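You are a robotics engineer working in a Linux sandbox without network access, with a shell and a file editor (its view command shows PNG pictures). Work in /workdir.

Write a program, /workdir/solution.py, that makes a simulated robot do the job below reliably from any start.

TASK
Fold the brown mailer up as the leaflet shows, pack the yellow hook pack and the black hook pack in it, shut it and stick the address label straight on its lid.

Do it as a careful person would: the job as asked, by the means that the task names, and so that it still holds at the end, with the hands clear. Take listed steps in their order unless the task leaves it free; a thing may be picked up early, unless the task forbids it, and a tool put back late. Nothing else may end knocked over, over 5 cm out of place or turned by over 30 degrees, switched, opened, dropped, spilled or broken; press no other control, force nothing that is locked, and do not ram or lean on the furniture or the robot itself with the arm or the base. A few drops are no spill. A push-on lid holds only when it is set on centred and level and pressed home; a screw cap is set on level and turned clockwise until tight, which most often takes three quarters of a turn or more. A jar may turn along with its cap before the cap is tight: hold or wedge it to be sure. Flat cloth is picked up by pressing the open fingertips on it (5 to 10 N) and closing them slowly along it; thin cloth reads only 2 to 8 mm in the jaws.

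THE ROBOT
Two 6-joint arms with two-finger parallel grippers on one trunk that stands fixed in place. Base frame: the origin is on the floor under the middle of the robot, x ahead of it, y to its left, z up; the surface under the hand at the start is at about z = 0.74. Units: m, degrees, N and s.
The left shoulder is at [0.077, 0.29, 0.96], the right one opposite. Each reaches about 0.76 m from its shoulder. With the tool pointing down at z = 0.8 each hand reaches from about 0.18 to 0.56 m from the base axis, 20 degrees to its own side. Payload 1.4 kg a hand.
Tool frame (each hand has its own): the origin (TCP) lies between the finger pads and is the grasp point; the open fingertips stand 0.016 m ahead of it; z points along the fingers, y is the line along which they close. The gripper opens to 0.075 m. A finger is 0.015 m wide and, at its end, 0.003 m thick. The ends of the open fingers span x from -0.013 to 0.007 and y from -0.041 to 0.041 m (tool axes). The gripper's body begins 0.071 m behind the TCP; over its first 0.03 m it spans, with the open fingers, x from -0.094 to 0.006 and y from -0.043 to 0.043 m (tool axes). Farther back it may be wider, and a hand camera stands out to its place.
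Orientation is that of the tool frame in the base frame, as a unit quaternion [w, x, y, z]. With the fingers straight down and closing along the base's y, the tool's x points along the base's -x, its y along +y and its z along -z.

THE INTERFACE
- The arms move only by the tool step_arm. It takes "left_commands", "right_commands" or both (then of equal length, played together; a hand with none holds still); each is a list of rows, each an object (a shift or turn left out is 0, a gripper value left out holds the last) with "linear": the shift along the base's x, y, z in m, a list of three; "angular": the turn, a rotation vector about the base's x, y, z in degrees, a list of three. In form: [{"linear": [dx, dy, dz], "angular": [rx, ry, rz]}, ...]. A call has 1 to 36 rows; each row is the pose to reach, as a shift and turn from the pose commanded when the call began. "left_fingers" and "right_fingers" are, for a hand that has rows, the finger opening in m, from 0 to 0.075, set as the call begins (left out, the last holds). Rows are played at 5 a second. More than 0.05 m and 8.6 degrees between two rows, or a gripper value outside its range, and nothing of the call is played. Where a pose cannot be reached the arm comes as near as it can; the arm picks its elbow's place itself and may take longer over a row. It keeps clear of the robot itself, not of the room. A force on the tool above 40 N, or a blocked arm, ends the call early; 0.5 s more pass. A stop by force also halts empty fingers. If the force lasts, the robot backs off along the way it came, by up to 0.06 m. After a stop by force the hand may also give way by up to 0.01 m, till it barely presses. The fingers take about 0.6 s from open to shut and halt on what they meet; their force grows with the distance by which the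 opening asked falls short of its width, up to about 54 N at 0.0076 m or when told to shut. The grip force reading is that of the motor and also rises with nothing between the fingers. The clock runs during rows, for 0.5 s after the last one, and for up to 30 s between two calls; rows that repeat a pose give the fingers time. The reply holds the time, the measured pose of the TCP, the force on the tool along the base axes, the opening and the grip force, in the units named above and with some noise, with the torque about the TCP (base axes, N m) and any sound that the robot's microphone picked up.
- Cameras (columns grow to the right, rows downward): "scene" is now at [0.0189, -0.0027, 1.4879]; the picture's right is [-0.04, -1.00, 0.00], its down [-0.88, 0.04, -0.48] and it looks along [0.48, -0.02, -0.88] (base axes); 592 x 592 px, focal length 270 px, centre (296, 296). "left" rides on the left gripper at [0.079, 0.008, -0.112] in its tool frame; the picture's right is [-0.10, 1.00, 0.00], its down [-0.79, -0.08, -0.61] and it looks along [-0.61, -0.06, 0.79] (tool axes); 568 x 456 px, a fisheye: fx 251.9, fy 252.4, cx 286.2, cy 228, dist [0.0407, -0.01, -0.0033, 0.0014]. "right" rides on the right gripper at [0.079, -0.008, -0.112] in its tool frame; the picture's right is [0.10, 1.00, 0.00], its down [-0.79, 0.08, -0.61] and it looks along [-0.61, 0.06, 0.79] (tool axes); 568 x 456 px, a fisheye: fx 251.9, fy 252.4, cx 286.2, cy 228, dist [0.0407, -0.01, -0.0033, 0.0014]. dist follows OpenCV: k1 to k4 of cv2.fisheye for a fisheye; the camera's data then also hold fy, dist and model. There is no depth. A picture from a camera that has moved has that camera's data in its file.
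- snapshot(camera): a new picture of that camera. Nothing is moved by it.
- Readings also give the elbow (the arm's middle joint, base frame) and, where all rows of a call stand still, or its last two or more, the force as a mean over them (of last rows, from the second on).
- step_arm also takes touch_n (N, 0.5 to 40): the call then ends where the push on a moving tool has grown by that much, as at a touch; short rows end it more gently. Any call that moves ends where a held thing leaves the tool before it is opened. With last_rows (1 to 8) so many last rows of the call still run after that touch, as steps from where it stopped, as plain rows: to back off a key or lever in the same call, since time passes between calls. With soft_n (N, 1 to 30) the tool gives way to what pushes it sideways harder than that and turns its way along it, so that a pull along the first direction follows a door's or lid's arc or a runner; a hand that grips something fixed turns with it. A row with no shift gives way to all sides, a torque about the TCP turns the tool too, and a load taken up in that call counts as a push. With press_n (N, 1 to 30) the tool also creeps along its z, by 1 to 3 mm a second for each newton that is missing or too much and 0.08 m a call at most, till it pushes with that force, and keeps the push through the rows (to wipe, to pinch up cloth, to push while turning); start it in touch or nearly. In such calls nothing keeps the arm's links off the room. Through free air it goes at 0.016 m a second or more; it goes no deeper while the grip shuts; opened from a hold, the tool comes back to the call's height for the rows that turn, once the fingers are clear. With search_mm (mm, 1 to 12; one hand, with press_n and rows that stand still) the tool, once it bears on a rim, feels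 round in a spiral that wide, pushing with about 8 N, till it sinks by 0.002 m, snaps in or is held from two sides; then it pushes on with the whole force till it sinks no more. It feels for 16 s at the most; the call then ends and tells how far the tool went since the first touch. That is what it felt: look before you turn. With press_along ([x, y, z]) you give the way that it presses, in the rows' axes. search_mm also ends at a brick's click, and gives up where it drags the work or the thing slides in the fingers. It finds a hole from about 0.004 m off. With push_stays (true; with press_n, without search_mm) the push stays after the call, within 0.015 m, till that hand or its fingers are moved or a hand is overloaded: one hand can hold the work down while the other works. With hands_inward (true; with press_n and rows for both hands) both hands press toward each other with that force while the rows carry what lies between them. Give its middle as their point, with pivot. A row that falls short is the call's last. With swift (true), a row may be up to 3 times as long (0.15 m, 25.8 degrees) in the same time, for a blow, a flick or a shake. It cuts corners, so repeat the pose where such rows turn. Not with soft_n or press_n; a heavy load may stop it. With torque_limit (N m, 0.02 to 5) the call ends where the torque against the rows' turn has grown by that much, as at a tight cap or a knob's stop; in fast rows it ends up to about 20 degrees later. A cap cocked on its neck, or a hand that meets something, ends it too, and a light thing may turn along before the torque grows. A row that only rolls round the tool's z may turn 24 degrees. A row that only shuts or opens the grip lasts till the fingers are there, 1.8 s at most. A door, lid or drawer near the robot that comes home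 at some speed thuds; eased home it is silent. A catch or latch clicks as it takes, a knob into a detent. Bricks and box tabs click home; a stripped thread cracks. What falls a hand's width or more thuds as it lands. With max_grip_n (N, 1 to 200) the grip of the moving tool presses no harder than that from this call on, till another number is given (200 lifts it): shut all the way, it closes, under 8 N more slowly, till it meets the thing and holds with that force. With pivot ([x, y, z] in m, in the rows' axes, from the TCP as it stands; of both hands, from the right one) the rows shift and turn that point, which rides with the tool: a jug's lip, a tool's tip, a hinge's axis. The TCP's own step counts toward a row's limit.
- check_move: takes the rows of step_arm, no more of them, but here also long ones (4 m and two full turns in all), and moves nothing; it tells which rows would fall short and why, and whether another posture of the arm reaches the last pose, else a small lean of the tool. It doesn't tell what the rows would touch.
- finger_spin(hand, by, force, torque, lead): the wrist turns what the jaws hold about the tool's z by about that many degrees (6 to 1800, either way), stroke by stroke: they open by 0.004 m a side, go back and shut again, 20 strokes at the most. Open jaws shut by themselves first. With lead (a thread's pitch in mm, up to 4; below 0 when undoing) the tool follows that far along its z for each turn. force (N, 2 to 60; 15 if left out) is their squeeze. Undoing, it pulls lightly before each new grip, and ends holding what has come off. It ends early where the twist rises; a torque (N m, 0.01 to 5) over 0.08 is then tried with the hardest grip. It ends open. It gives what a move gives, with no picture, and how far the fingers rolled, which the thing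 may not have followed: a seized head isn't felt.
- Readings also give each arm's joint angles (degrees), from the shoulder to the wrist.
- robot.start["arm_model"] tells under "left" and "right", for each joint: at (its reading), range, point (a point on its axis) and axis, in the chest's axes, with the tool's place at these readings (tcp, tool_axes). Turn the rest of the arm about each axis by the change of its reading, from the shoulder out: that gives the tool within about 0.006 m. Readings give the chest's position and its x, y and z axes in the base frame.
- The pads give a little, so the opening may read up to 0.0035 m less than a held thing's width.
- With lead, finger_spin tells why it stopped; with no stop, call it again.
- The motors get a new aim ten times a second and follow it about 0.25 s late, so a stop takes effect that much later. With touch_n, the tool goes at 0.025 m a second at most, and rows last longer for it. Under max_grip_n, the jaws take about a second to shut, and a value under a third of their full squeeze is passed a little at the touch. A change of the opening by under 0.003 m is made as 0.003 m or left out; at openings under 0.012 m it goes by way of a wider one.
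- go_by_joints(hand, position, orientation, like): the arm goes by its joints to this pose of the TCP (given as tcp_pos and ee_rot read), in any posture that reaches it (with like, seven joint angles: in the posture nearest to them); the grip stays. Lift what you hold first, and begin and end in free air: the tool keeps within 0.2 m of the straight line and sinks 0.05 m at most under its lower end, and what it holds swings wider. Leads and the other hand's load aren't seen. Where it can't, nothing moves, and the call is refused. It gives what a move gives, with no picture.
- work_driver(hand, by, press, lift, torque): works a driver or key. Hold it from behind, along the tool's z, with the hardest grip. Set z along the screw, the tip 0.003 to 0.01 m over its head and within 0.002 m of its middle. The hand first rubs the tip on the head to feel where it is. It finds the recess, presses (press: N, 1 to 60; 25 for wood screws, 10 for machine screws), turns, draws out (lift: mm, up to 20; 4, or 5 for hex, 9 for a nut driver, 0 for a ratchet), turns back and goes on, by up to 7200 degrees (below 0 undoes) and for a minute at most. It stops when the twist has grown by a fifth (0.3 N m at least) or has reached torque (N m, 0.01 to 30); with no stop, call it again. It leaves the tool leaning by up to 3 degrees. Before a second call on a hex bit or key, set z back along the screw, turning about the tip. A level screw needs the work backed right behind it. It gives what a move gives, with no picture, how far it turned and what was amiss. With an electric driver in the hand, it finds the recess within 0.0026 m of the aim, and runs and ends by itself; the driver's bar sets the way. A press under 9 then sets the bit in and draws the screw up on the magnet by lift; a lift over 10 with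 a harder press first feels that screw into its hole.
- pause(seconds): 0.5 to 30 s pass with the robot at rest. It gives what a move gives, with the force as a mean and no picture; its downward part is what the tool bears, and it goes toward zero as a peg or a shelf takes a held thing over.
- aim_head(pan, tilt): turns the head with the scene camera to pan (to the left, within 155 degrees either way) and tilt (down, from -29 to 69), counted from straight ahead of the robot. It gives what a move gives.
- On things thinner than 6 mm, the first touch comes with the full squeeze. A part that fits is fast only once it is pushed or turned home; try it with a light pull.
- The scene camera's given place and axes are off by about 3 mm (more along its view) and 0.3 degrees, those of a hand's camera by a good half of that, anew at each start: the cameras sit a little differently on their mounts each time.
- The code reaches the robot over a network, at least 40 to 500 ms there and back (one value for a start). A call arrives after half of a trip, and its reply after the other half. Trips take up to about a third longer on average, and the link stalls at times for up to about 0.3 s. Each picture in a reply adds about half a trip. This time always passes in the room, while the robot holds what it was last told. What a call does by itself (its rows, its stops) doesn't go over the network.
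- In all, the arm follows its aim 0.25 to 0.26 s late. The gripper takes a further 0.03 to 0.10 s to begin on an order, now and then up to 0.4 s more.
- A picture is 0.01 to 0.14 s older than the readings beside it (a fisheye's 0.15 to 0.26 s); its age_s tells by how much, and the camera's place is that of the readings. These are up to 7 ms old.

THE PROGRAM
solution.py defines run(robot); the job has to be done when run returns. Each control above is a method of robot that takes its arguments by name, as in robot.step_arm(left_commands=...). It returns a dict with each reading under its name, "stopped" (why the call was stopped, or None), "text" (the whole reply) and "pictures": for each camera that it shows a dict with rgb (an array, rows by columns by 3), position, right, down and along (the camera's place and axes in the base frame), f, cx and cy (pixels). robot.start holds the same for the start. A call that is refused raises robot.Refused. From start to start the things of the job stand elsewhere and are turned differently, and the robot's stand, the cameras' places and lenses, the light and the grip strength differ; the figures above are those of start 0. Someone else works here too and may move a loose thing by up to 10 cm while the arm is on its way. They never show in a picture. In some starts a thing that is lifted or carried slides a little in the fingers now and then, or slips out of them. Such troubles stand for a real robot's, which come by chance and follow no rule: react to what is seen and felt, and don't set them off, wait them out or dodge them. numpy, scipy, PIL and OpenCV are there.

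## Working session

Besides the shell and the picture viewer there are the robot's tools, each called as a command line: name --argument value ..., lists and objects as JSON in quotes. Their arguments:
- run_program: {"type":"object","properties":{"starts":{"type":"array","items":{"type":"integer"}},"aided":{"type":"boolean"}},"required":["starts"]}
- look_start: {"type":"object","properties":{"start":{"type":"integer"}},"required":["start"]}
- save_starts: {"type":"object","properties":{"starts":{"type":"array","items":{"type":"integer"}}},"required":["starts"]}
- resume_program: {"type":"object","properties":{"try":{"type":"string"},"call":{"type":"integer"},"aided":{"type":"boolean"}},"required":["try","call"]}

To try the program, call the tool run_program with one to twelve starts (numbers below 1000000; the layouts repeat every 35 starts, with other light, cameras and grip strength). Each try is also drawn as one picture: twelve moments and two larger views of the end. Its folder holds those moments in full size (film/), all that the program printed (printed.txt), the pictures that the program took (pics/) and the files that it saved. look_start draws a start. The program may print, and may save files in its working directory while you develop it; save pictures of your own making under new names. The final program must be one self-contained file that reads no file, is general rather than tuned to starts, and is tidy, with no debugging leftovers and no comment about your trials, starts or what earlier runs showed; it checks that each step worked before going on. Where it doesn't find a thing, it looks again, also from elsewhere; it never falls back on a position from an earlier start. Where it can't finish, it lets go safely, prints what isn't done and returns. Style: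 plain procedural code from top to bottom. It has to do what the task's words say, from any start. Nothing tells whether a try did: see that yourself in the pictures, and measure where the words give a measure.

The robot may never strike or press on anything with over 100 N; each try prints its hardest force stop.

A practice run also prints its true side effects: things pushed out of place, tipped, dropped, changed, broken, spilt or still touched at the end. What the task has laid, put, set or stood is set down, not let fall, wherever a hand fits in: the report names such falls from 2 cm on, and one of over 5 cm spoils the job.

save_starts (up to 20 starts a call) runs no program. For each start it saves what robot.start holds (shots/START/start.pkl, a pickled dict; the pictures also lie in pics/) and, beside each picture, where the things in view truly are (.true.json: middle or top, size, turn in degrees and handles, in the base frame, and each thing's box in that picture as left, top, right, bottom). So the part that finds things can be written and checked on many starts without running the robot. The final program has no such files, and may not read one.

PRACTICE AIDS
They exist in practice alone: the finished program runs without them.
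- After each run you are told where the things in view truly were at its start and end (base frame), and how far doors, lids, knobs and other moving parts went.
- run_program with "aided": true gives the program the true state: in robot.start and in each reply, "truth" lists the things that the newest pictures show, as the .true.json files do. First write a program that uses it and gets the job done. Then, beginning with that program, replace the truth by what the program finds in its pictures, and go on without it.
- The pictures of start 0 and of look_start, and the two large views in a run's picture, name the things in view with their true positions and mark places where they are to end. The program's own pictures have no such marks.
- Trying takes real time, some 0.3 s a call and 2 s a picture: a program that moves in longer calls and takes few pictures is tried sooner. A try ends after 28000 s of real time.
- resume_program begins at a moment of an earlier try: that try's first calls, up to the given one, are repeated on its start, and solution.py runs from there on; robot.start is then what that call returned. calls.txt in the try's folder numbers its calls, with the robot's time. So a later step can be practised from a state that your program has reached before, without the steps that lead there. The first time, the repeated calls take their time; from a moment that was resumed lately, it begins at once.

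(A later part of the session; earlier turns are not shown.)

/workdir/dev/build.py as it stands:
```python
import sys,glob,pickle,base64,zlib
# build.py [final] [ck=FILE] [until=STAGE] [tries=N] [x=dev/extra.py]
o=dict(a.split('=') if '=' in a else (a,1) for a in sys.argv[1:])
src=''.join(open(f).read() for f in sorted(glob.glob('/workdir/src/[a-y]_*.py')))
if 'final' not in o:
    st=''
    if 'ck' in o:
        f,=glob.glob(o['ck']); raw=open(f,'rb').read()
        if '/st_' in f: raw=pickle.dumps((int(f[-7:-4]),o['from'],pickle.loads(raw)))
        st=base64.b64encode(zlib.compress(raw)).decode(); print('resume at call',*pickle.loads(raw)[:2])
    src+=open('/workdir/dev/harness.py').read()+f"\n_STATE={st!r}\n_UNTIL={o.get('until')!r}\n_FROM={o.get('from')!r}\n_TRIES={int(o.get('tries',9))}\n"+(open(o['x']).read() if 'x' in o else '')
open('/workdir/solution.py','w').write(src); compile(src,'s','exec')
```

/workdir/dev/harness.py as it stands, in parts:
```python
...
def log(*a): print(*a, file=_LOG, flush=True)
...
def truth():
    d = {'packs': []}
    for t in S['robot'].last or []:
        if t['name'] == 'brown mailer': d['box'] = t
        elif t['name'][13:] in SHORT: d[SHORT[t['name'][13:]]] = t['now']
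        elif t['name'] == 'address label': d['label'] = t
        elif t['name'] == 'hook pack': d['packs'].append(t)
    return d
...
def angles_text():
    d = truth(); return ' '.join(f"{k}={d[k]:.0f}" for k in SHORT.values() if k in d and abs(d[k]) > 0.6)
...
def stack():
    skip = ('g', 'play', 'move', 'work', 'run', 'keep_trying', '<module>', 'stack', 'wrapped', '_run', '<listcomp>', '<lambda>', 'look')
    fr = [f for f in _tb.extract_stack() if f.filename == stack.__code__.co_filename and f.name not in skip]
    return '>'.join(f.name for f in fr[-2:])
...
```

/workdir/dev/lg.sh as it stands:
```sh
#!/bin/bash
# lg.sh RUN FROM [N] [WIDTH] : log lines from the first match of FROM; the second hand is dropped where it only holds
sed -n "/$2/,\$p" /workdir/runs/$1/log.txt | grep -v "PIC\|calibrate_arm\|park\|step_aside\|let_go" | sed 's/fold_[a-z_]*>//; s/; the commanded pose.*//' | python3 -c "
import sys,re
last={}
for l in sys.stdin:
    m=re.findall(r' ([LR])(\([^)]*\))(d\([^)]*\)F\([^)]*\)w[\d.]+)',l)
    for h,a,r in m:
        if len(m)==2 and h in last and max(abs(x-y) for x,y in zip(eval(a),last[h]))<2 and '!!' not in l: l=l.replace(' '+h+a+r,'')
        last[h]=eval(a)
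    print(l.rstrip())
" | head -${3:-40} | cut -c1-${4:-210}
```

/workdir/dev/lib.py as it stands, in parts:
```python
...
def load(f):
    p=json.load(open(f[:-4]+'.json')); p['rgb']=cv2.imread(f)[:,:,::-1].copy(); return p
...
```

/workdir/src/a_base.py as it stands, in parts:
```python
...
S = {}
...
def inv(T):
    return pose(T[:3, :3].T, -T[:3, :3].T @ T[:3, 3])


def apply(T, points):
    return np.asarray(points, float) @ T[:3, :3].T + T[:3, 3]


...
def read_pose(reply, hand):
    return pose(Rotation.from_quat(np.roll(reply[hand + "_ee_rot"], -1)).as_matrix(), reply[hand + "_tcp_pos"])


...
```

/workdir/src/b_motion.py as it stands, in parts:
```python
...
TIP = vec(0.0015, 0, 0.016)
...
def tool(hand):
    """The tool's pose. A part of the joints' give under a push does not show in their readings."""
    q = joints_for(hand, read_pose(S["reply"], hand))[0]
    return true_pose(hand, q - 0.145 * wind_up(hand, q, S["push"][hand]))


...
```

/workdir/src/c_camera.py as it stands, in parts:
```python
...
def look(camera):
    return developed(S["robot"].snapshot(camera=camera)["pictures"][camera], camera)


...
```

```bash
cd /workdir; dev/lg.sh 100_start1 "===== shut_lid" 75 170 | grep -v "^time\|^left_\|^right_"
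```

```text
===== shut_lid t=653 lfe=90 rfe=90 lbe=90 lo=90 lt=89 li=91 ro=90 rt=94 ri=86 lw=96 rw=97
344 shut_lid>go L(83,105,115)d(0,2,-0)F(-5,-0,1)w0.0 |  box-4,+3,-0
345 shut_lid L(59,-10,54)d(-0,2,-3)F(5,-0,-2)w0.0 |  box-6,+3,-0
   track 0.89 box-4,+2,-0 at [415.5 -14.9] -5
347 shut_lid>hop R(45,-10,213)d(-2,-2,-2)F(1,-1,1)w43.1 |  box-3,+8,+1
348 shut_lid>tuck_flap R(45,-10,193)d(-1,0,1)F(6,3,4)w43.1 | T=55 box-3,+8,+1
349 shut_lid>tuck_flap R(17,-10,181)d(3,1,3)F(8,4,3)w42.9 | Lid=11 T=60 box-4,+8,+1
350 shut_lid>tuck_flap R(15,-11,179)d(3,1,3)F(4,2,2)w42.9 |  box-4,+8,+1
351 shut_lid>tuck_flap R(-8,-11,159)d(3,1,3)F(4,2,2)w43.1 | Lid=23 T=70 box-4,+8,+1
352 shut_lid>tuck_flap R(-16,-11,145)d(2,1,4)F(3,2,3)w43.1 | Lid=29 T=78 box-4,+8,+1
353 shut_lid>tuck_flap R(-15,-11,136)d(-2,1,4)F(2,1,3)w43.1 | Lid=33 T=86 box-4,+8,+1
354 shut_lid>tuck_flap R(-13,-11,136)d(-3,0,2)F(-3,-3,4)w43.1 |  box-3,+8,+1
355 shut_lid>tuck_flap R(-11,-10,137)d(-4,-1,-0)F(-5,-2,1)w43.1 | T=88 box-3,+8,+1
356 shut_lid>tuck_flap R(-9,-10,132)d(-4,-0,0)F(1,-0,5)w43.1 | T=98 box-2,+9,+1
357 shut_lid>tuck_flap R(-7,-10,123)d(-5,-1,-1)F(-4,-2,5)w43.3 | Lid=38 T=108 box-2,+9,+1
358 shut_lid>tuck_flap R(-8,-9,115)d(-4,-1,-1)F(-1,-1,2)w43.3 | Lid=40 T=116 box-1,+9,+1
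359 shut_lid>tuck_flap R(-12,-9,107)d(4,-0,4)F(2,3,3)w39.5 | T=127 box-2,+9,+1
360 shut_lid>tuck_flap R(-16,-10,105)d(9,1,6)F(-1,-2,2)w43.1 | Lid=36 box-3,+9,+1
361 shut_lid>tuck_flap R(-22,-11,102)d(18,4,9)F(2,3,2)w42.4 | Lid=30 T=132 box-5,+9,+1
362 shut_lid>tuck_flap R(-32,-12,93)d(21,6,13)F(4,2,1)w42.4 | Lid=36 box-6,+10,-0
363 shut_lid>tuck_flap R(-32,-14,89)d(21,5,13)F(1,3,5)w42.4 |  box-6,+9,-0
364 shut_lid>tuck_flap R(-32,-14,88)d(21,6,14)F(-0,1,5)w42.4 | Lid=38 box-6,+9,-0
365 shut_lid>tuck_flap R(-34,-15,82)d(20,7,15)F(4,3,2)w42.4 | Lid=43 box-7,+8,-0
366 shut_lid>tuck_flap R(-34,-16,82)d(20,7,14)F(1,3,2)w42.4 |  box-7,+8,-0
367 shut_lid>tuck_flap R(-34,-16,82)d(20,7,14)F(2,2,1)w42.4 |  box-7,+8,-0
368 shut_lid>tuck_flap R(-36,-16,77)d(19,8,16)F(4,3,1)w42.4 | Lid=46 box-8,+7,-0
369 shut_lid>tuck_flap R(-36,-17,77)d(19,7,16)F(3,3,0)w42.4 |  box-8,+7,-0
370 shut_lid>tuck_flap R(-36,-17,77)d(19,7,16)F(2,2,1)w42.4 |  box-8,+7,-0
371 shut_lid>tuck_flap R(-39,-17,71)d(18,6,16)F(3,2,3)w42.4 | Lid=51 box-10,+6,-1
372 shut_lid>tuck_flap R(-39,-16,71)d(17,6,15)F(-1,-3,4)w42.4 |  box-10,+6,-1
373 shut_lid>tuck_flap R(-39,-16,71)d(17,5,15)F(-0,-3,2)w42.4 |  box-10,+6,-1
374 shut_lid R(-40,-10,71)d(14,7,22)F(-6,-4,11)w43.9 | Lid=63 T=112 box-4,+14,-1
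375 shut_lid L(84,-11,54)d(-1,2,-1)F(-5,-1,1)w0.0 R(-40,-10,68)d(21,9,16)F(-2,-2,14)w45.2 | Lid=83 T=105 box-3,+14,-1 t11
376 shut_lid R(-40,-10,76)d(9,7,13)F(-2,-1,2)w43.9 | Lid=69 box-4,+14,-1
377 shut_lid>grip R(-40,-10,76)d(7,5,11)F(-0,1,2)w74.9 |  box-4,+14,-1
378 shut_lid L(85,59,91)d(-1,3,-5)F(0,0,-1)w0.0 R(-40,-10,158)d(-1,-3,-4)F(0,-1,-2)w74.9 |  box-5,+13,-1
   track 0.90 box-1,+4,-0 lid 71/69 flap 105/103 at [414.   -5.9] -6
FAILED Failed('the lid did not stay shut') F=90 Lid=69 T=103 lo=90 lt=89 ro=90 rt=94 ri=86 lw=96 rw=96
383 clear_hands L(-1,201,130)d(1,2,-0)F(4,-0,-1)w0.0 |  box-1,+4,-0
384 clear_hands>grip L(-1,201,130)d(1,2,-0)F(2,-0,-1)w19.9 |  box-1,+4,-0
385 clear_hands L(-13,214,177)d(0,2,-0)F(1,-1,-2)w19.9 |  box-1,+4,-0
386 clear_hands L(-13,214,177)d(0,2,-0)F(1,-1,-2)w19.9 |  box-1,+4,-0
388 clear_hands R(7,-219,130)d(-2,-0,-1)F(3,0,-1)w74.9 |  box-1,+4,-0
389 clear_hands>grip R(7,-219,130)d(-2,-0,-1)F(3,1,-0)w74.9 |  box-1,+4,-0
390 clear_hands R(-5,-232,177)d(-3,-0,-1)F(2,1,-1)w74.9 |  box-1,+4,-0
391 clear_hands R(-5,-232,177)d(-3,-0,-1)F(1,0,-2)w74.9 |  box-1,+4,-0
   track 0.97 box-2,+3,+0 lid 71/-999 at [415.   -5.2] -6
395 shut_lid>go R(83,-105,115)d(-2,1,-2)F(-7,0,2)w0.0 |  box-2,+3,+0
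396 shut_lid R(59,10,54)d(-1,-0,-3)F(3,1,-3)w0.0 | Lid=43 T=79 box-9,+3,+0
   track 0.83 box-3,+4,+0 at [408.4  -5. ] -6
398 shut_lid>hop L(-37,10,97)d(-2,2,-1)F(-1,2,4)w42.2 | Lid=60 T=104 box-2,+4,-1
399 shut_lid>tuck_flap L(-37,10,77)d(0,1,3)F(-1,1,5)w42.0 | Lid=69 T=107 box-1,+4,-1
400 shut_lid>tuck_flap L(-37,9,75)d(2,1,4)F(-4,2,7)w42.0 | T=110 box-2,+4,-1
401 shut_lid>tuck_flap L(-38,9,74)d(2,-0,5)F(-1,0,6)w42.0 |  box-2,+4,-1
402 shut_lid>tuck_flap L(-39,10,73)d(3,-0,7)F(-0,1,5)w42.0 |  box-2,+4,-1
403 shut_lid>tuck_flap L(-40,10,71)d(3,-1,8)F(-2,2,6)w42.0 |  box-2,+4,-1
404 shut_lid>tuck_flap L(-40,11,70)d(4,-1,9)F(-2,2,6)w41.8 |  box-2,+4,-1
405 shut_lid>tuck_flap L(-41,11,69)d(5,-2,10)F(-2,1,5)w41.8 |  box-2,+4,-1
406 shut_lid>tuck_flap L(-38,12,67)d(5,-2,10)F(-5,3,4)w42.2 | T=113 box-1,+3,-1
407 shut_lid>tuck_flap L(-34,12,66)d(4,-3,8)F(-5,2,3)w42.2 | Lid=72 T=116 box-1,+3,-1
408 shut_lid>tuck_flap L(-31,12,66)d(2,-3,7)F(-5,2,2)w42.2 |  box-2,+3,-1
409 shut_lid>tuck_flap L(-30,13,68)d(2,-3,6)F(-5,3,2)w42.4 |  box-2,+3,-1
410 shut_lid>tuck_flap L(-30,13,69)d(1,-4,5)F(-3,-1,-0)w42.4 |  box-2,+3,-1
411 shut_lid>tuck_flap L(-29,13,70)d(1,-4,4)F(-3,-1,-2)w42.4 |  box-2,+3,-1
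412 shut_lid>tuck_flap L(-30,14,71)d(2,-3,4)F(2,-1,-1)w42.2 |  box-1,+4,-2
413 shut_lid L(-40,10,71)d(5,0,3)F(-4,2,3)w42.0 | Lid=86 T=94 box-2,+5,-2
414 shut_lid L(-40,10,68)d(6,-0,1)F(2,-1,11)w41.8 R(86,10,54)d(-2,-0,-3)F(-4,-1,1)w0.0 | Lid=91 T=88 box-2,+5,-2
415 shut_lid L(-40,10,76)d(-2,4,-3)F(3,-3,-3)w42.0 |  box-2,+5,-2
416 shut_lid>grip L(-40,10,76)d(-1,4,-2)F(2,-1,1)w75.0 |  box-2,+5,-2
417 shut_lid L(-40,10,158)d(-0,4,-2)F(2,0,-1)w75.0 R(86,-60,91)d(-3,-0,-5)F(3,1,-2)w0.0 |  box-2,+5,-2
   track 0.92  lid 90/91 flap 90/-999 at [410.9  -3. ] -9
===== stick_label t=754 F=89 Lid=91 lo=90 lt=89 li=91 ro=90 rt=94 ri=86 rw=96
   track 0.96  at [411.5  -3.5] -9
426 stick_label>go R(217,-224,148)d(-3,-1,-1)F(-2,-1,2)w23.9 |
428 stick_label R(253,-225,77)d(-3,-1,-2)F(-6,-2,3)w23.9 |  box-2,+3,+1
```

```bash
cd /workdir; cat > dev/x1.py <<'E'
_mv=move; _ims=[]
def move(paths,**k):
    _mv(paths,**k)
    if 'tuck_flap' in stack() and len(paths)==1:
        h=list(paths)[0]; _ims.append(0)
        if len(_ims) in (1,2,4,5,9,11,12,13,14,17):
            p=look(h); _ims[-1]=cv2.putText(np.clip(p['rgb'],0,255).astype(np.uint8)[:400,84:484].copy(),str(len(_ims))+' '+angles_text()[-0:0]+'%s %s'%(truth().get('Lid'),truth().get('T')),(5,20),0,.6,(255,0,0),2)
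            R=S['box'][:3,:3].T@tool(h)[:3,:3]; A=S['box'][:3,:3].T@S['aim'][h][:3,:3]; log('   z',R[:,2]*100,A[:,2]*100,'y',R[:,1]*100,A[:,1]*100,'push',S['push'][h])
        if len(_ims)==17:
            I=[i for i in _ims if not np.isscalar(i)]; cv2.imwrite('v.png',np.vstack([np.hstack(I[:5]),np.hstack(I[5:])])[...,::-1]); raise _Stop
E
python3 dev/build.py ck='runs/100_start1/ck_*_shut_lid.pkl' x=dev/x1.py; sed -n 1,60p src/f_model.py | head -0; grep -n "PANELS = " -A 28 src/a_base.py src/d_blank.py | cut -d- -f3- | head -50
```

```text
resume at call 343 shut_lid
```

resume_program --try "100_start1" --call 343 --aided true

```text
start 1: the program ran to its end; ended at 681 s after 31 calls; force stops 0; side effects: sample box lid is still touched; sample box flap is still touched; picture: runs/101_start1/film.png
truly, at the start (base frame, m): brown mailer middle [0.445, 0.027, 0.741], turned -107.0 degrees; hook pack middle [0.612, 0.18, 0.749], turned -153.0 degrees; brown mailer inside top [0.448, 0.026, 0.743], turned -107.0 degrees; hook pack middle [0.561, 0.351, 0.749], turned -29.0 degrees; address label middle [0.652, -0.274, 0.815], turned -115.0 degrees; brown mailer right front ear middle [0.331, -0.054, 0.741], turned to -0.0 degrees (shut 90.0, open 0.0); brown mailer right inner wall middle [0.391, -0.151, 0.741], turned to 0.0 degrees (shut 90.0, open 0.0); brown mailer right wall top middle [0.4, -0.119, 0.741], turned to 0.0 degrees (shut 90.0, open 0.0); brown mailer right outer wall middle [0.41, -0.087, 0.741], turned to -0.0 degrees (shut 90.0, open 0.0); brown mailer left front ear middle [0.394, 0.157, 0.741], turned to -0.0 degrees (shut 90.0, open 0.0); brown mailer front wall middle [0.362, 0.052, 0.741], turned to 0.0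 degrees (shut 90.0, open 0.0); brown mailer right back ear middle [0.495, -0.103, 0.741], turned to 0.0 degrees (shut 90.0, open 0.0); brown mailer left outer wall middle [0.479, 0.141, 0.741], turned to -0.0 degrees (shut 90.0, open 0.0); brown mailer left wall top middle [0.489, 0.173, 0.741], turned to 0.0 degrees (shut 90.0, open 0.0); brown mailer left inner wall middle [0.499, 0.205, 0.741], turned to 0.0 degrees (shut 90.0, open 0.0); brown mailer back wall middle [0.528, 0.002, 0.741], turned to -0.0 degrees (shut 90.0, open 0.0)
truly, at the end (base frame, m): brown mailer middle [0.415, -0.011, 0.741], turned -94.0 degrees; hook pack middle [0.415, -0.042, 0.752], turned 175.0 degrees; brown mailer inside top [0.419, -0.012, 0.743], turned -94.0 degrees; hook pack middle [0.422, 0.022, 0.752], turned -5.0 degrees; address label middle [0.652, -0.274, 0.815], turned -115.0 degrees; brown mailer tuck flap middle [0.391, -0.01, 0.855], turned to 128.7 degrees (shut 90.0, open 0.0); brown mailer back wall middle [0.471, -0.016, 0.772], turned to 91.3 degrees (shut 90.0, open 0.0); brown mailer lid middle [0.432, -0.013, 0.842], turned to 42.3 degrees (shut 90.0, open 0.0); brown mailer right lid wing middle [0.41, -0.086, 0.827], turned to 96.2 degrees (shut 90.0, open 0.0); brown mailer right wall top middle [0.409, -0.096, 0.802], turned to 93.6 degrees (shut 90.0, open 0.0); brown mailer left back ear middle [0.452, 0.071, 0.77], turned to 89.5 degrees (shut 90.0, open 0.0); brown mailer front wall middle [0.358, -0.007, 0.772], turned to 89.8 degrees (shut 90.0, open 0.0); brown mailer right back ear middle [0.439, -0.099, 0.77], turned to 89.5 degrees (shut 90.0, open 0.0); brown mailer left lid wing middle [0.421, 0.063, 0.827], turned to 96.2 degrees (shut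 90.0, open 0.0); brown mailer left wall top middle [0.421, 0.074, 0.803], turned to 88.6 degrees (shut 90.0, open 0.0); brown mailer left inner wall middle [0.421, 0.07, 0.773], turned to 90.7 degrees (shut 90.0, open 0.0)
truly, parts that move: brown mailer right front ear turns from 90 (shut) to 0 (open) degrees: -0 at the start, -0 to 167.8 on the way, 89.5 at the end; brown mailer right inner wall turns from 90 (shut) to 0 (open) degrees: 0 at the start, 0 to 104.6 on the way, 85.7 at the end; brown mailer right wall top turns from 90 (shut) to 0 (open) degrees: 0 at the start, -0.3 to 98 on the way, 93.6 at the end; brown mailer right outer wall turns from 90 (shut) to 0 (open) degrees: -0 at the start, -0 to 90.4 on the way, 89.6 at the end; brown mailer left front ear turns from 90 (shut) to 0 (open) degrees: -0 at the start, -0 to 171.8 on the way, 89.5 at the end; brown mailer front wall turns from 90 (shut) to 0 (open) degrees: 0 at the start, 0 to 95.6 on the way, 89.8 at the end; brown mailer right back ear turns from 90 (shut) to 0 (open) degrees: 0 at the start, -18.6 to 165.7 on the way, 89.5 at the end; brown mailer left outer wall turns from 90 (shut) to 0 (open) degrees: -0 at the start, -1 to 90.4 on the way, 89.5 at the end
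calls 374 t=681 F=90 B=91 Lid=42 T=129 lbe=90 rbe=90 lt=89 li=91 rt=94 lw=96 rw=96
```

```bash
cd /workdir; grep -n "PANELS" src/a_base.py src/d_blank.py | head; sed -n '/^CARD/,/^def /p' src/a_base.py | head -60
```

```text
(no output)
```

View /workdir/runs/101_start1/v.png

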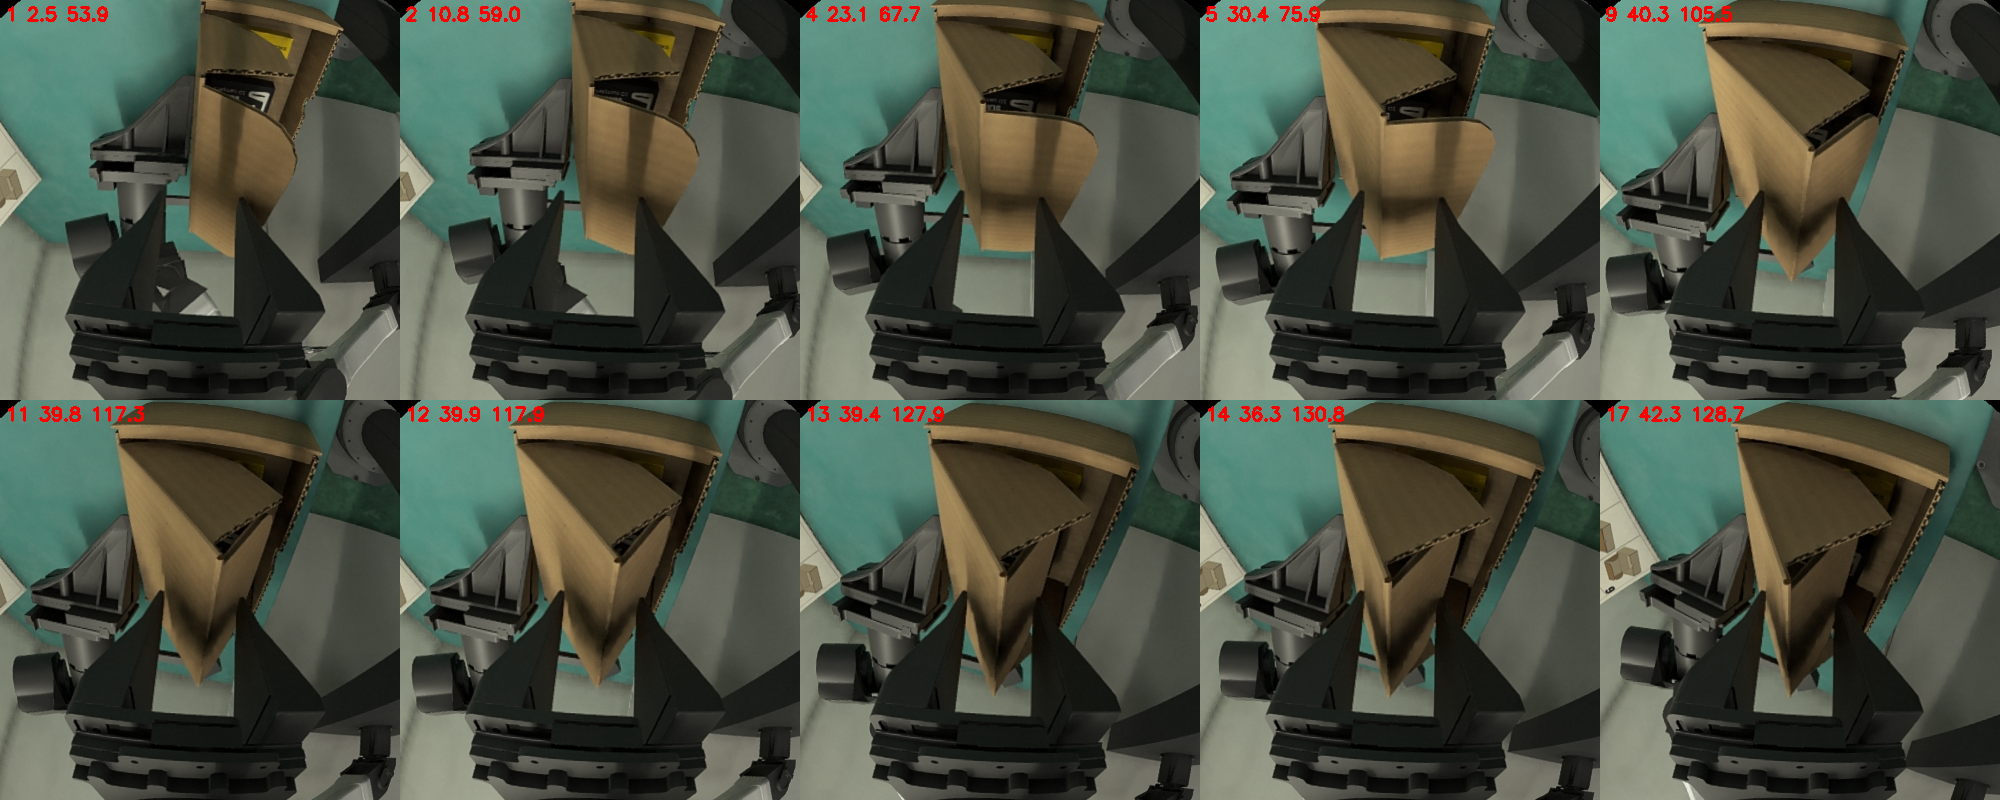

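```bash
cd /workdir; grep -v PIC runs/101_start1/log.txt | tail -30 | cut -c1-150; grep -n "PANELS\b" src/*.py | head -3; sed -n '/^CARD/,/^def /p' src/*.py | head -40
```

```text
   track 0.88 box-4,+1,-0 at [416.  -14.6] -5
347 shut_lid>hop R(45,-10,213)d(-3,-1,-3)F(-7,-4,-2)w43.1 |  box-3,+4,+1
348 shut_lid>tuck_flap R(45,-10,193)d(-1,2,1)F(6,4,2)w43.1 | Lid=2 T=54 box-3,+4,+1
   z [  0.1  42.7 -90.4] [ -0.   42.3 -90.6] y [-100.    -0.6   -0.4] [-100.    0.    0.] push [0. 0. 0.]
350 shut_lid>tuck_flap R(17,-11,181)d(4,3,3)F(6,2,3)w42.9 | Lid=11 T=59 box-3,+4,+1
   z [  1.7  43.2 -90.2] [ -0.   42.3 -90.6] y [-100.     0.4   -1.7] [-100.    0.    0.] push [-0.2  0.   0. ]
352 shut_lid>tuck_flap R(14,-12,179)d(3,3,3)F(5,2,2)w42.9 |  box-3,+4,+1
353 shut_lid>tuck_flap R(-9,-13,159)d(5,4,5)F(4,2,2)w42.9 | Lid=23 T=68 box-3,+4,+1
   z [  2.1  43.8 -89.9] [ -0.   42.3 -90.6] y [-100.     0.1   -2.3] [-100.    0.    0.] push [ 0.1 -0.  -0.6]
355 shut_lid>tuck_flap R(-17,-13,144)d(2,4,4)F(5,3,3)w43.1 | Lid=30 T=76 box-3,+4,+1
   z [  2.1  43.2 -90.2] [  0.9  42.3 -90.6] y [-100.     0.2   -2.3] [-100.    0.   -1.] push [ 0.6 -0.1 -1.1]
357 shut_lid>tuck_flap R(-16,-14,136)d(0,4,4)F(3,2,4)w43.1 | Lid=33 T=86 box-3,+4,+1
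358 shut_lid>tuck_flap R(-14,-14,128)d(-1,3,6)F(2,2,5)w43.1 | T=94 box-2,+4,+1
359 shut_lid>tuck_flap R(-11,-13,119)d(-5,2,1)F(-4,-1,5)w43.3 | Lid=40 T=104 box-1,+4,+1
360 shut_lid>tuck_flap R(-8,-13,121)d(-7,1,-2)F(-9,-4,1)w43.3 |  box-1,+4,+1
   z [  9.8  42.3 -90.1] [ 12.1  42.3 -89.8] y [-99.4  -0.7 -11.2] [-99.1   0.  -13.3] push [ 2.  -0.2 -2. ]
362 shut_lid>tuck_flap R(-5,-12,124)d(-7,-0,-3)F(-7,-3,-0)w43.3 | T=108 box-2,+4,+2
363 shut_lid>tuck_flap R(-6,-11,116)d(-3,-1,1)F(2,3,3)w43.3 | T=117 box-2,+4,+2
   z [ 13.6  42.2 -89.6] [ 15.1  42.3 -89.4] y [-98.9   0.2 -14.9] [-98.6   0.  -16.6] push [ 2.3 -0.2 -2. ]
365 shut_lid>tuck_flap R(-8,-10,115)d(-2,-2,1)F(1,2,2)w43.1 |  box-3,+4,+2
   z [ 14.1  42.3 -89.5] [ 15.1  42.3 -89.4] y [-98.8   0.2 -15.4] [-98.6   0.  -16.6] push [ 2.3 -0.2 -2. ]
367 shut_lid>tuck_flap R(-13,-9,106)d(5,-1,4)F(2,1,2)w39.5 | F=90 T=128 box-2,+4,+1
   z [ 25.   42.  -87.2] [ 22.6  42.3 -87.8] y [-96.3   1.3 -27. ] [-96.9   0.  -24.9] push [ 2.5 -0.2 -1.8]
369 shut_lid>tuck_flap R(-18,-9,104)d(11,1,6)F(-1,-1,0)w39.5 | Lid=36 T=131 box-3,+4,+1
   z [ 27.2  42.3 -86.4] [ 22.6  42.3 -87.8] y [-95.6   1.5 -29.3] [-96.9   0.  -24.9] push [ 2.5 -0.2 -1.8]
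371 shut_lid>tuck_flap R(-24,-10,102)d(16,2,7)F(2,1,1)w41.4 | T=129 box-3,+4,+1
372 shut_lid>tuck_flap R(-32,-11,94)d(18,2,10)F(3,2,2)w41.4 | Lid=42 box-4,+4,+1
373 shut_lid>tuck_flap R(-32,-11,92)d(18,2,11)F(-3,-3,2)w41.4 |  box-4,+4,+1
   z [ 36.8  42.9 -82.5] [ 30.1  42.3 -85.5] y [-91.8   2.8 -39.5] [-94.3   0.  -33.2] push [ 2.6 -0.2 -1.6]
===== end t=681 cpu=1 F=90 B=91 Lid=42 T=129 lbe=90 rbe=90 lt=89 li=91 rt=94 lw=96 rw=96
src/e_setup.py:122:    S.update({"angles": dict.fromkeys(PANELS, 0.0), "table": on_table(0.5, 0.15, 0), "table size": vec(0.4, 0.65)})
src/f_model.py:33:PANELS = make_panels()
src/f_model.py:34:UNCREASE = {name: inv(crease) for name, (_, crease, _) in PANELS.items()}
CARD = 0.003
HALF_OUTLINE = np.array([
    (-117.5, 12), (-117.5, 85), (-116, 85), (-116, 116), (-101, 138), (-63, 138), (-57.5, 138), (-57.5, 149),
    (-52.5, 149), (-49.5, 216), (49.5, 216), (52.5, 149), (57.5, 149), (57.5, 138), (63, 138), (101, 138),
    (116, 116), (116, 85), (119, 83), (130, 102), (145, 114), (168, 128), (201, 128), (219.5, 78), (227.5, 73),
    (267, 73), (278, 69), (282, 58), (282, 0)]) / 1000
OUTLINE = np.vstack([HALF_OUTLINE, HALF_OUTLINE[::-1] * [1, -1]])


def edge_points(polygon, step=0.004):
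```

```bash
cd /workdir; cat > /tmp/t.py <<'E'
exec(open('/workdir/dev/lib.py').read())
np.set_printoptions(precision=1,suppress=True)
for f in sorted(glob.glob('/workdir/runs/101_start1/st_*.pkl'))[3:]:
    d=pickle.load(open(f,'rb')); S.clear(); S.update(d); r=d['reply']; B=d['box']
    L=inv(B)@tool('left'); print(f[-7:-4],'L',apply(L,TIP)*1000,'cam',apply(L,(0.079,0.008,-0.112))*1000,'F',B[:3,:3].T@r['left_ft_force'],'R F',B[:3,:3].T@r['right_ft_force'],'tq',10*B[:3,:3].T@r['right_torque'],r['right_grasp_force'],'cmd',(apply(inv(B)@d['command']['right'],TIP)-apply(inv(B)@read_pose(r,'right'),TIP))*1000, np.array(r['right_joint angles']))
E
python3 /tmp/t.py; sed -n 1,40p src/f_model.py
```

```text
354 L [61.2 -9.8 50.9] cam [-16.5 106.4 104.9] F [ 5.9  0.  -2. ] R F [4.3 1.7 1.8] tq [0.4 0.7 0.1] 0.1 cmd [-5.2 -4.4 -3.5] [ 35.5  28.3   0.   82.5  50.5  71.7 -48.2]
356 L [61.2 -9.8 51. ] cam [-16.5 106.4 105. ] F [ 5.5 -0.9 -1.6] R F [4.8 3.1 3.3] tq [0.3 1.1 0.3] 0.4 cmd [ 0.3 -5.4 -3.9] [ 36.6  27.2   0.   87.7  46.4  72.3 -47.1]
361 L [62.5 -9.9 50.9] cam [-16.3 105.7 104.4] F [ 5.  -1.6 -1.8] R F [-8.5 -3.8  1.4] tq [ 0.3  1.  -0.3] 1.4 cmd [16.  -5.1 -4.3] [ 37.8  25.8   0.   97.3  34.8  76.5 -47.7]
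364 L [61.7 -9.9 50.8] cam [-17.  105.9 104.2] F [ 4.7  0.3 -2.1] R F [1.8 3.2 2.9] tq [-0.2  2.2  0.7] 1.5 cmd [13.6 -1.9  0.7] [ 38.   25.5   0.   98.4  32.3  78.1 -47.5]
366 L [61.5 -9.9 50.8] cam [-17.2 105.9 104.2] F [ 4.8 -0.9 -1.6] R F [0.9 2.  2.4] tq [-0.3  2.2  0.7] 1.1 cmd [12.4 -1.2  0.9] [ 38.2  25.5   0.   98.9  31.6  78.4 -47.4]
368 L [62.  -9.8 50.6] cam [-17.  105.7 104.2] F [ 3.4 -1.1 -2.7] R F [2.  0.8 2.1] tq [-0.3  1.9  0.6] 1.2 cmd [ 5.8 -1.8  0. ] [ 40.5  22.9   0.  106.1  22.   84.  -46.9]
370 L [61.4 -9.9 50.6] cam [-17.6 105.6 104.2] F [ 2.9 -0.7 -0.8] R F [-0.6 -1.2  0.5] tq [ 0.5  0.5 -0.6] 2.7 cmd [ 0.1 -3.1 -2.2] [ 40.8  22.5   0.  107.   20.3  84.9 -46.9]
374 L [61.4 -9.9 50.8] cam [-17.4 105.7 104.5] F [ 3.6 -0.2 -1.9] R F [-2.8 -2.7  1.8] tq [ 0.1 -0.7  0. ] 1.7 cmd [ -8.1  -6.3 -11.7] [ 43.6  19.7   0.  115.7   9.7  90.2 -46.2]


# ---------------------------------------------------------------- the mailer's panels

def make_panels():
    """For each panel: its parent, its crease (x out along the flat panel, z up) and its corners in the flat blank."""
    panels = {}

    def add(name, parent, origin, heading, outline):
        crease = pose(rz(heading), (origin[0] / 1000, origin[1] / 1000, CARD / 2))
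        panels[name] = parent, crease, np.array([(x / 1000, y / 1000, z) for x, y in outline for z in (0, CARD)])

    def both(half):
        return half + [(x, -y) for x, y in half[::-1]]

    add("floor", None, (0, 0), 0, both([(-56.5, 88), (56.5, 88)]))
    add("front", "floor", (-56.5, 0), 180, both([(-117.5, 85), (-56.5, 85)]))
    add("back", "floor", (56.5, 0), 0, both([(56.5, 85), (117.5, 85)]))
    add("lid", "back", (117.5, 0), 0, both([(117.5, 77), (227.5, 77)]))
    add("flap", "lid", (227.5, 0), 0, both([(227.5, 73), (267, 73), (278, 69), (282, 58)]))
    ear = [(60, 85), (60, 138), (101, 138), (116, 116), (116, 85)]
    for hand, s in SIDE.items():
        for name, parent, y, outline in (
                ("front ear", "front", 85, [(-x, y) for x, y in ear]), ("back ear", "back", 85, ear),
                ("wing", "lid", 77, [(119, 77), (119, 83), (130, 102), (145, 114), (168, 128), (201, 128), (219.5, 77)]),
                ("outer", "floor", 88.2, [(-57.5, 88.2), (-57.5, 149.3), (57.5, 149.3), (57.5, 88.2)]),
                ("top", hand + " outer", 149.3, [(-52.5, 149.3), (-52.5, 156.1), (52.5, 156.1), (52.5, 149.3)]),
                ("inner", hand + " top", 156.1, [(-52.5, 156.1), (-49.5, 216), (49.5, 216), (52.5, 156.1)])):
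            add(f"{hand} {name}", parent, (0, s * y), s * 90, [(x, s * y) for x, y in outline])
    return panels


PANELS = make_panels()
UNCREASE = {name: inv(crease) for name, (_, crease, _) in PANELS.items()}


def placings(changes=None):
    """For each panel the transform from the flat blank to the folded mailer, with these changes to the known angles."""
    angles, out = {**S["angles"], **(changes or {})}, {None: np.eye(4)}
    for name, (parent, crease, _) in PANELS.items():
```

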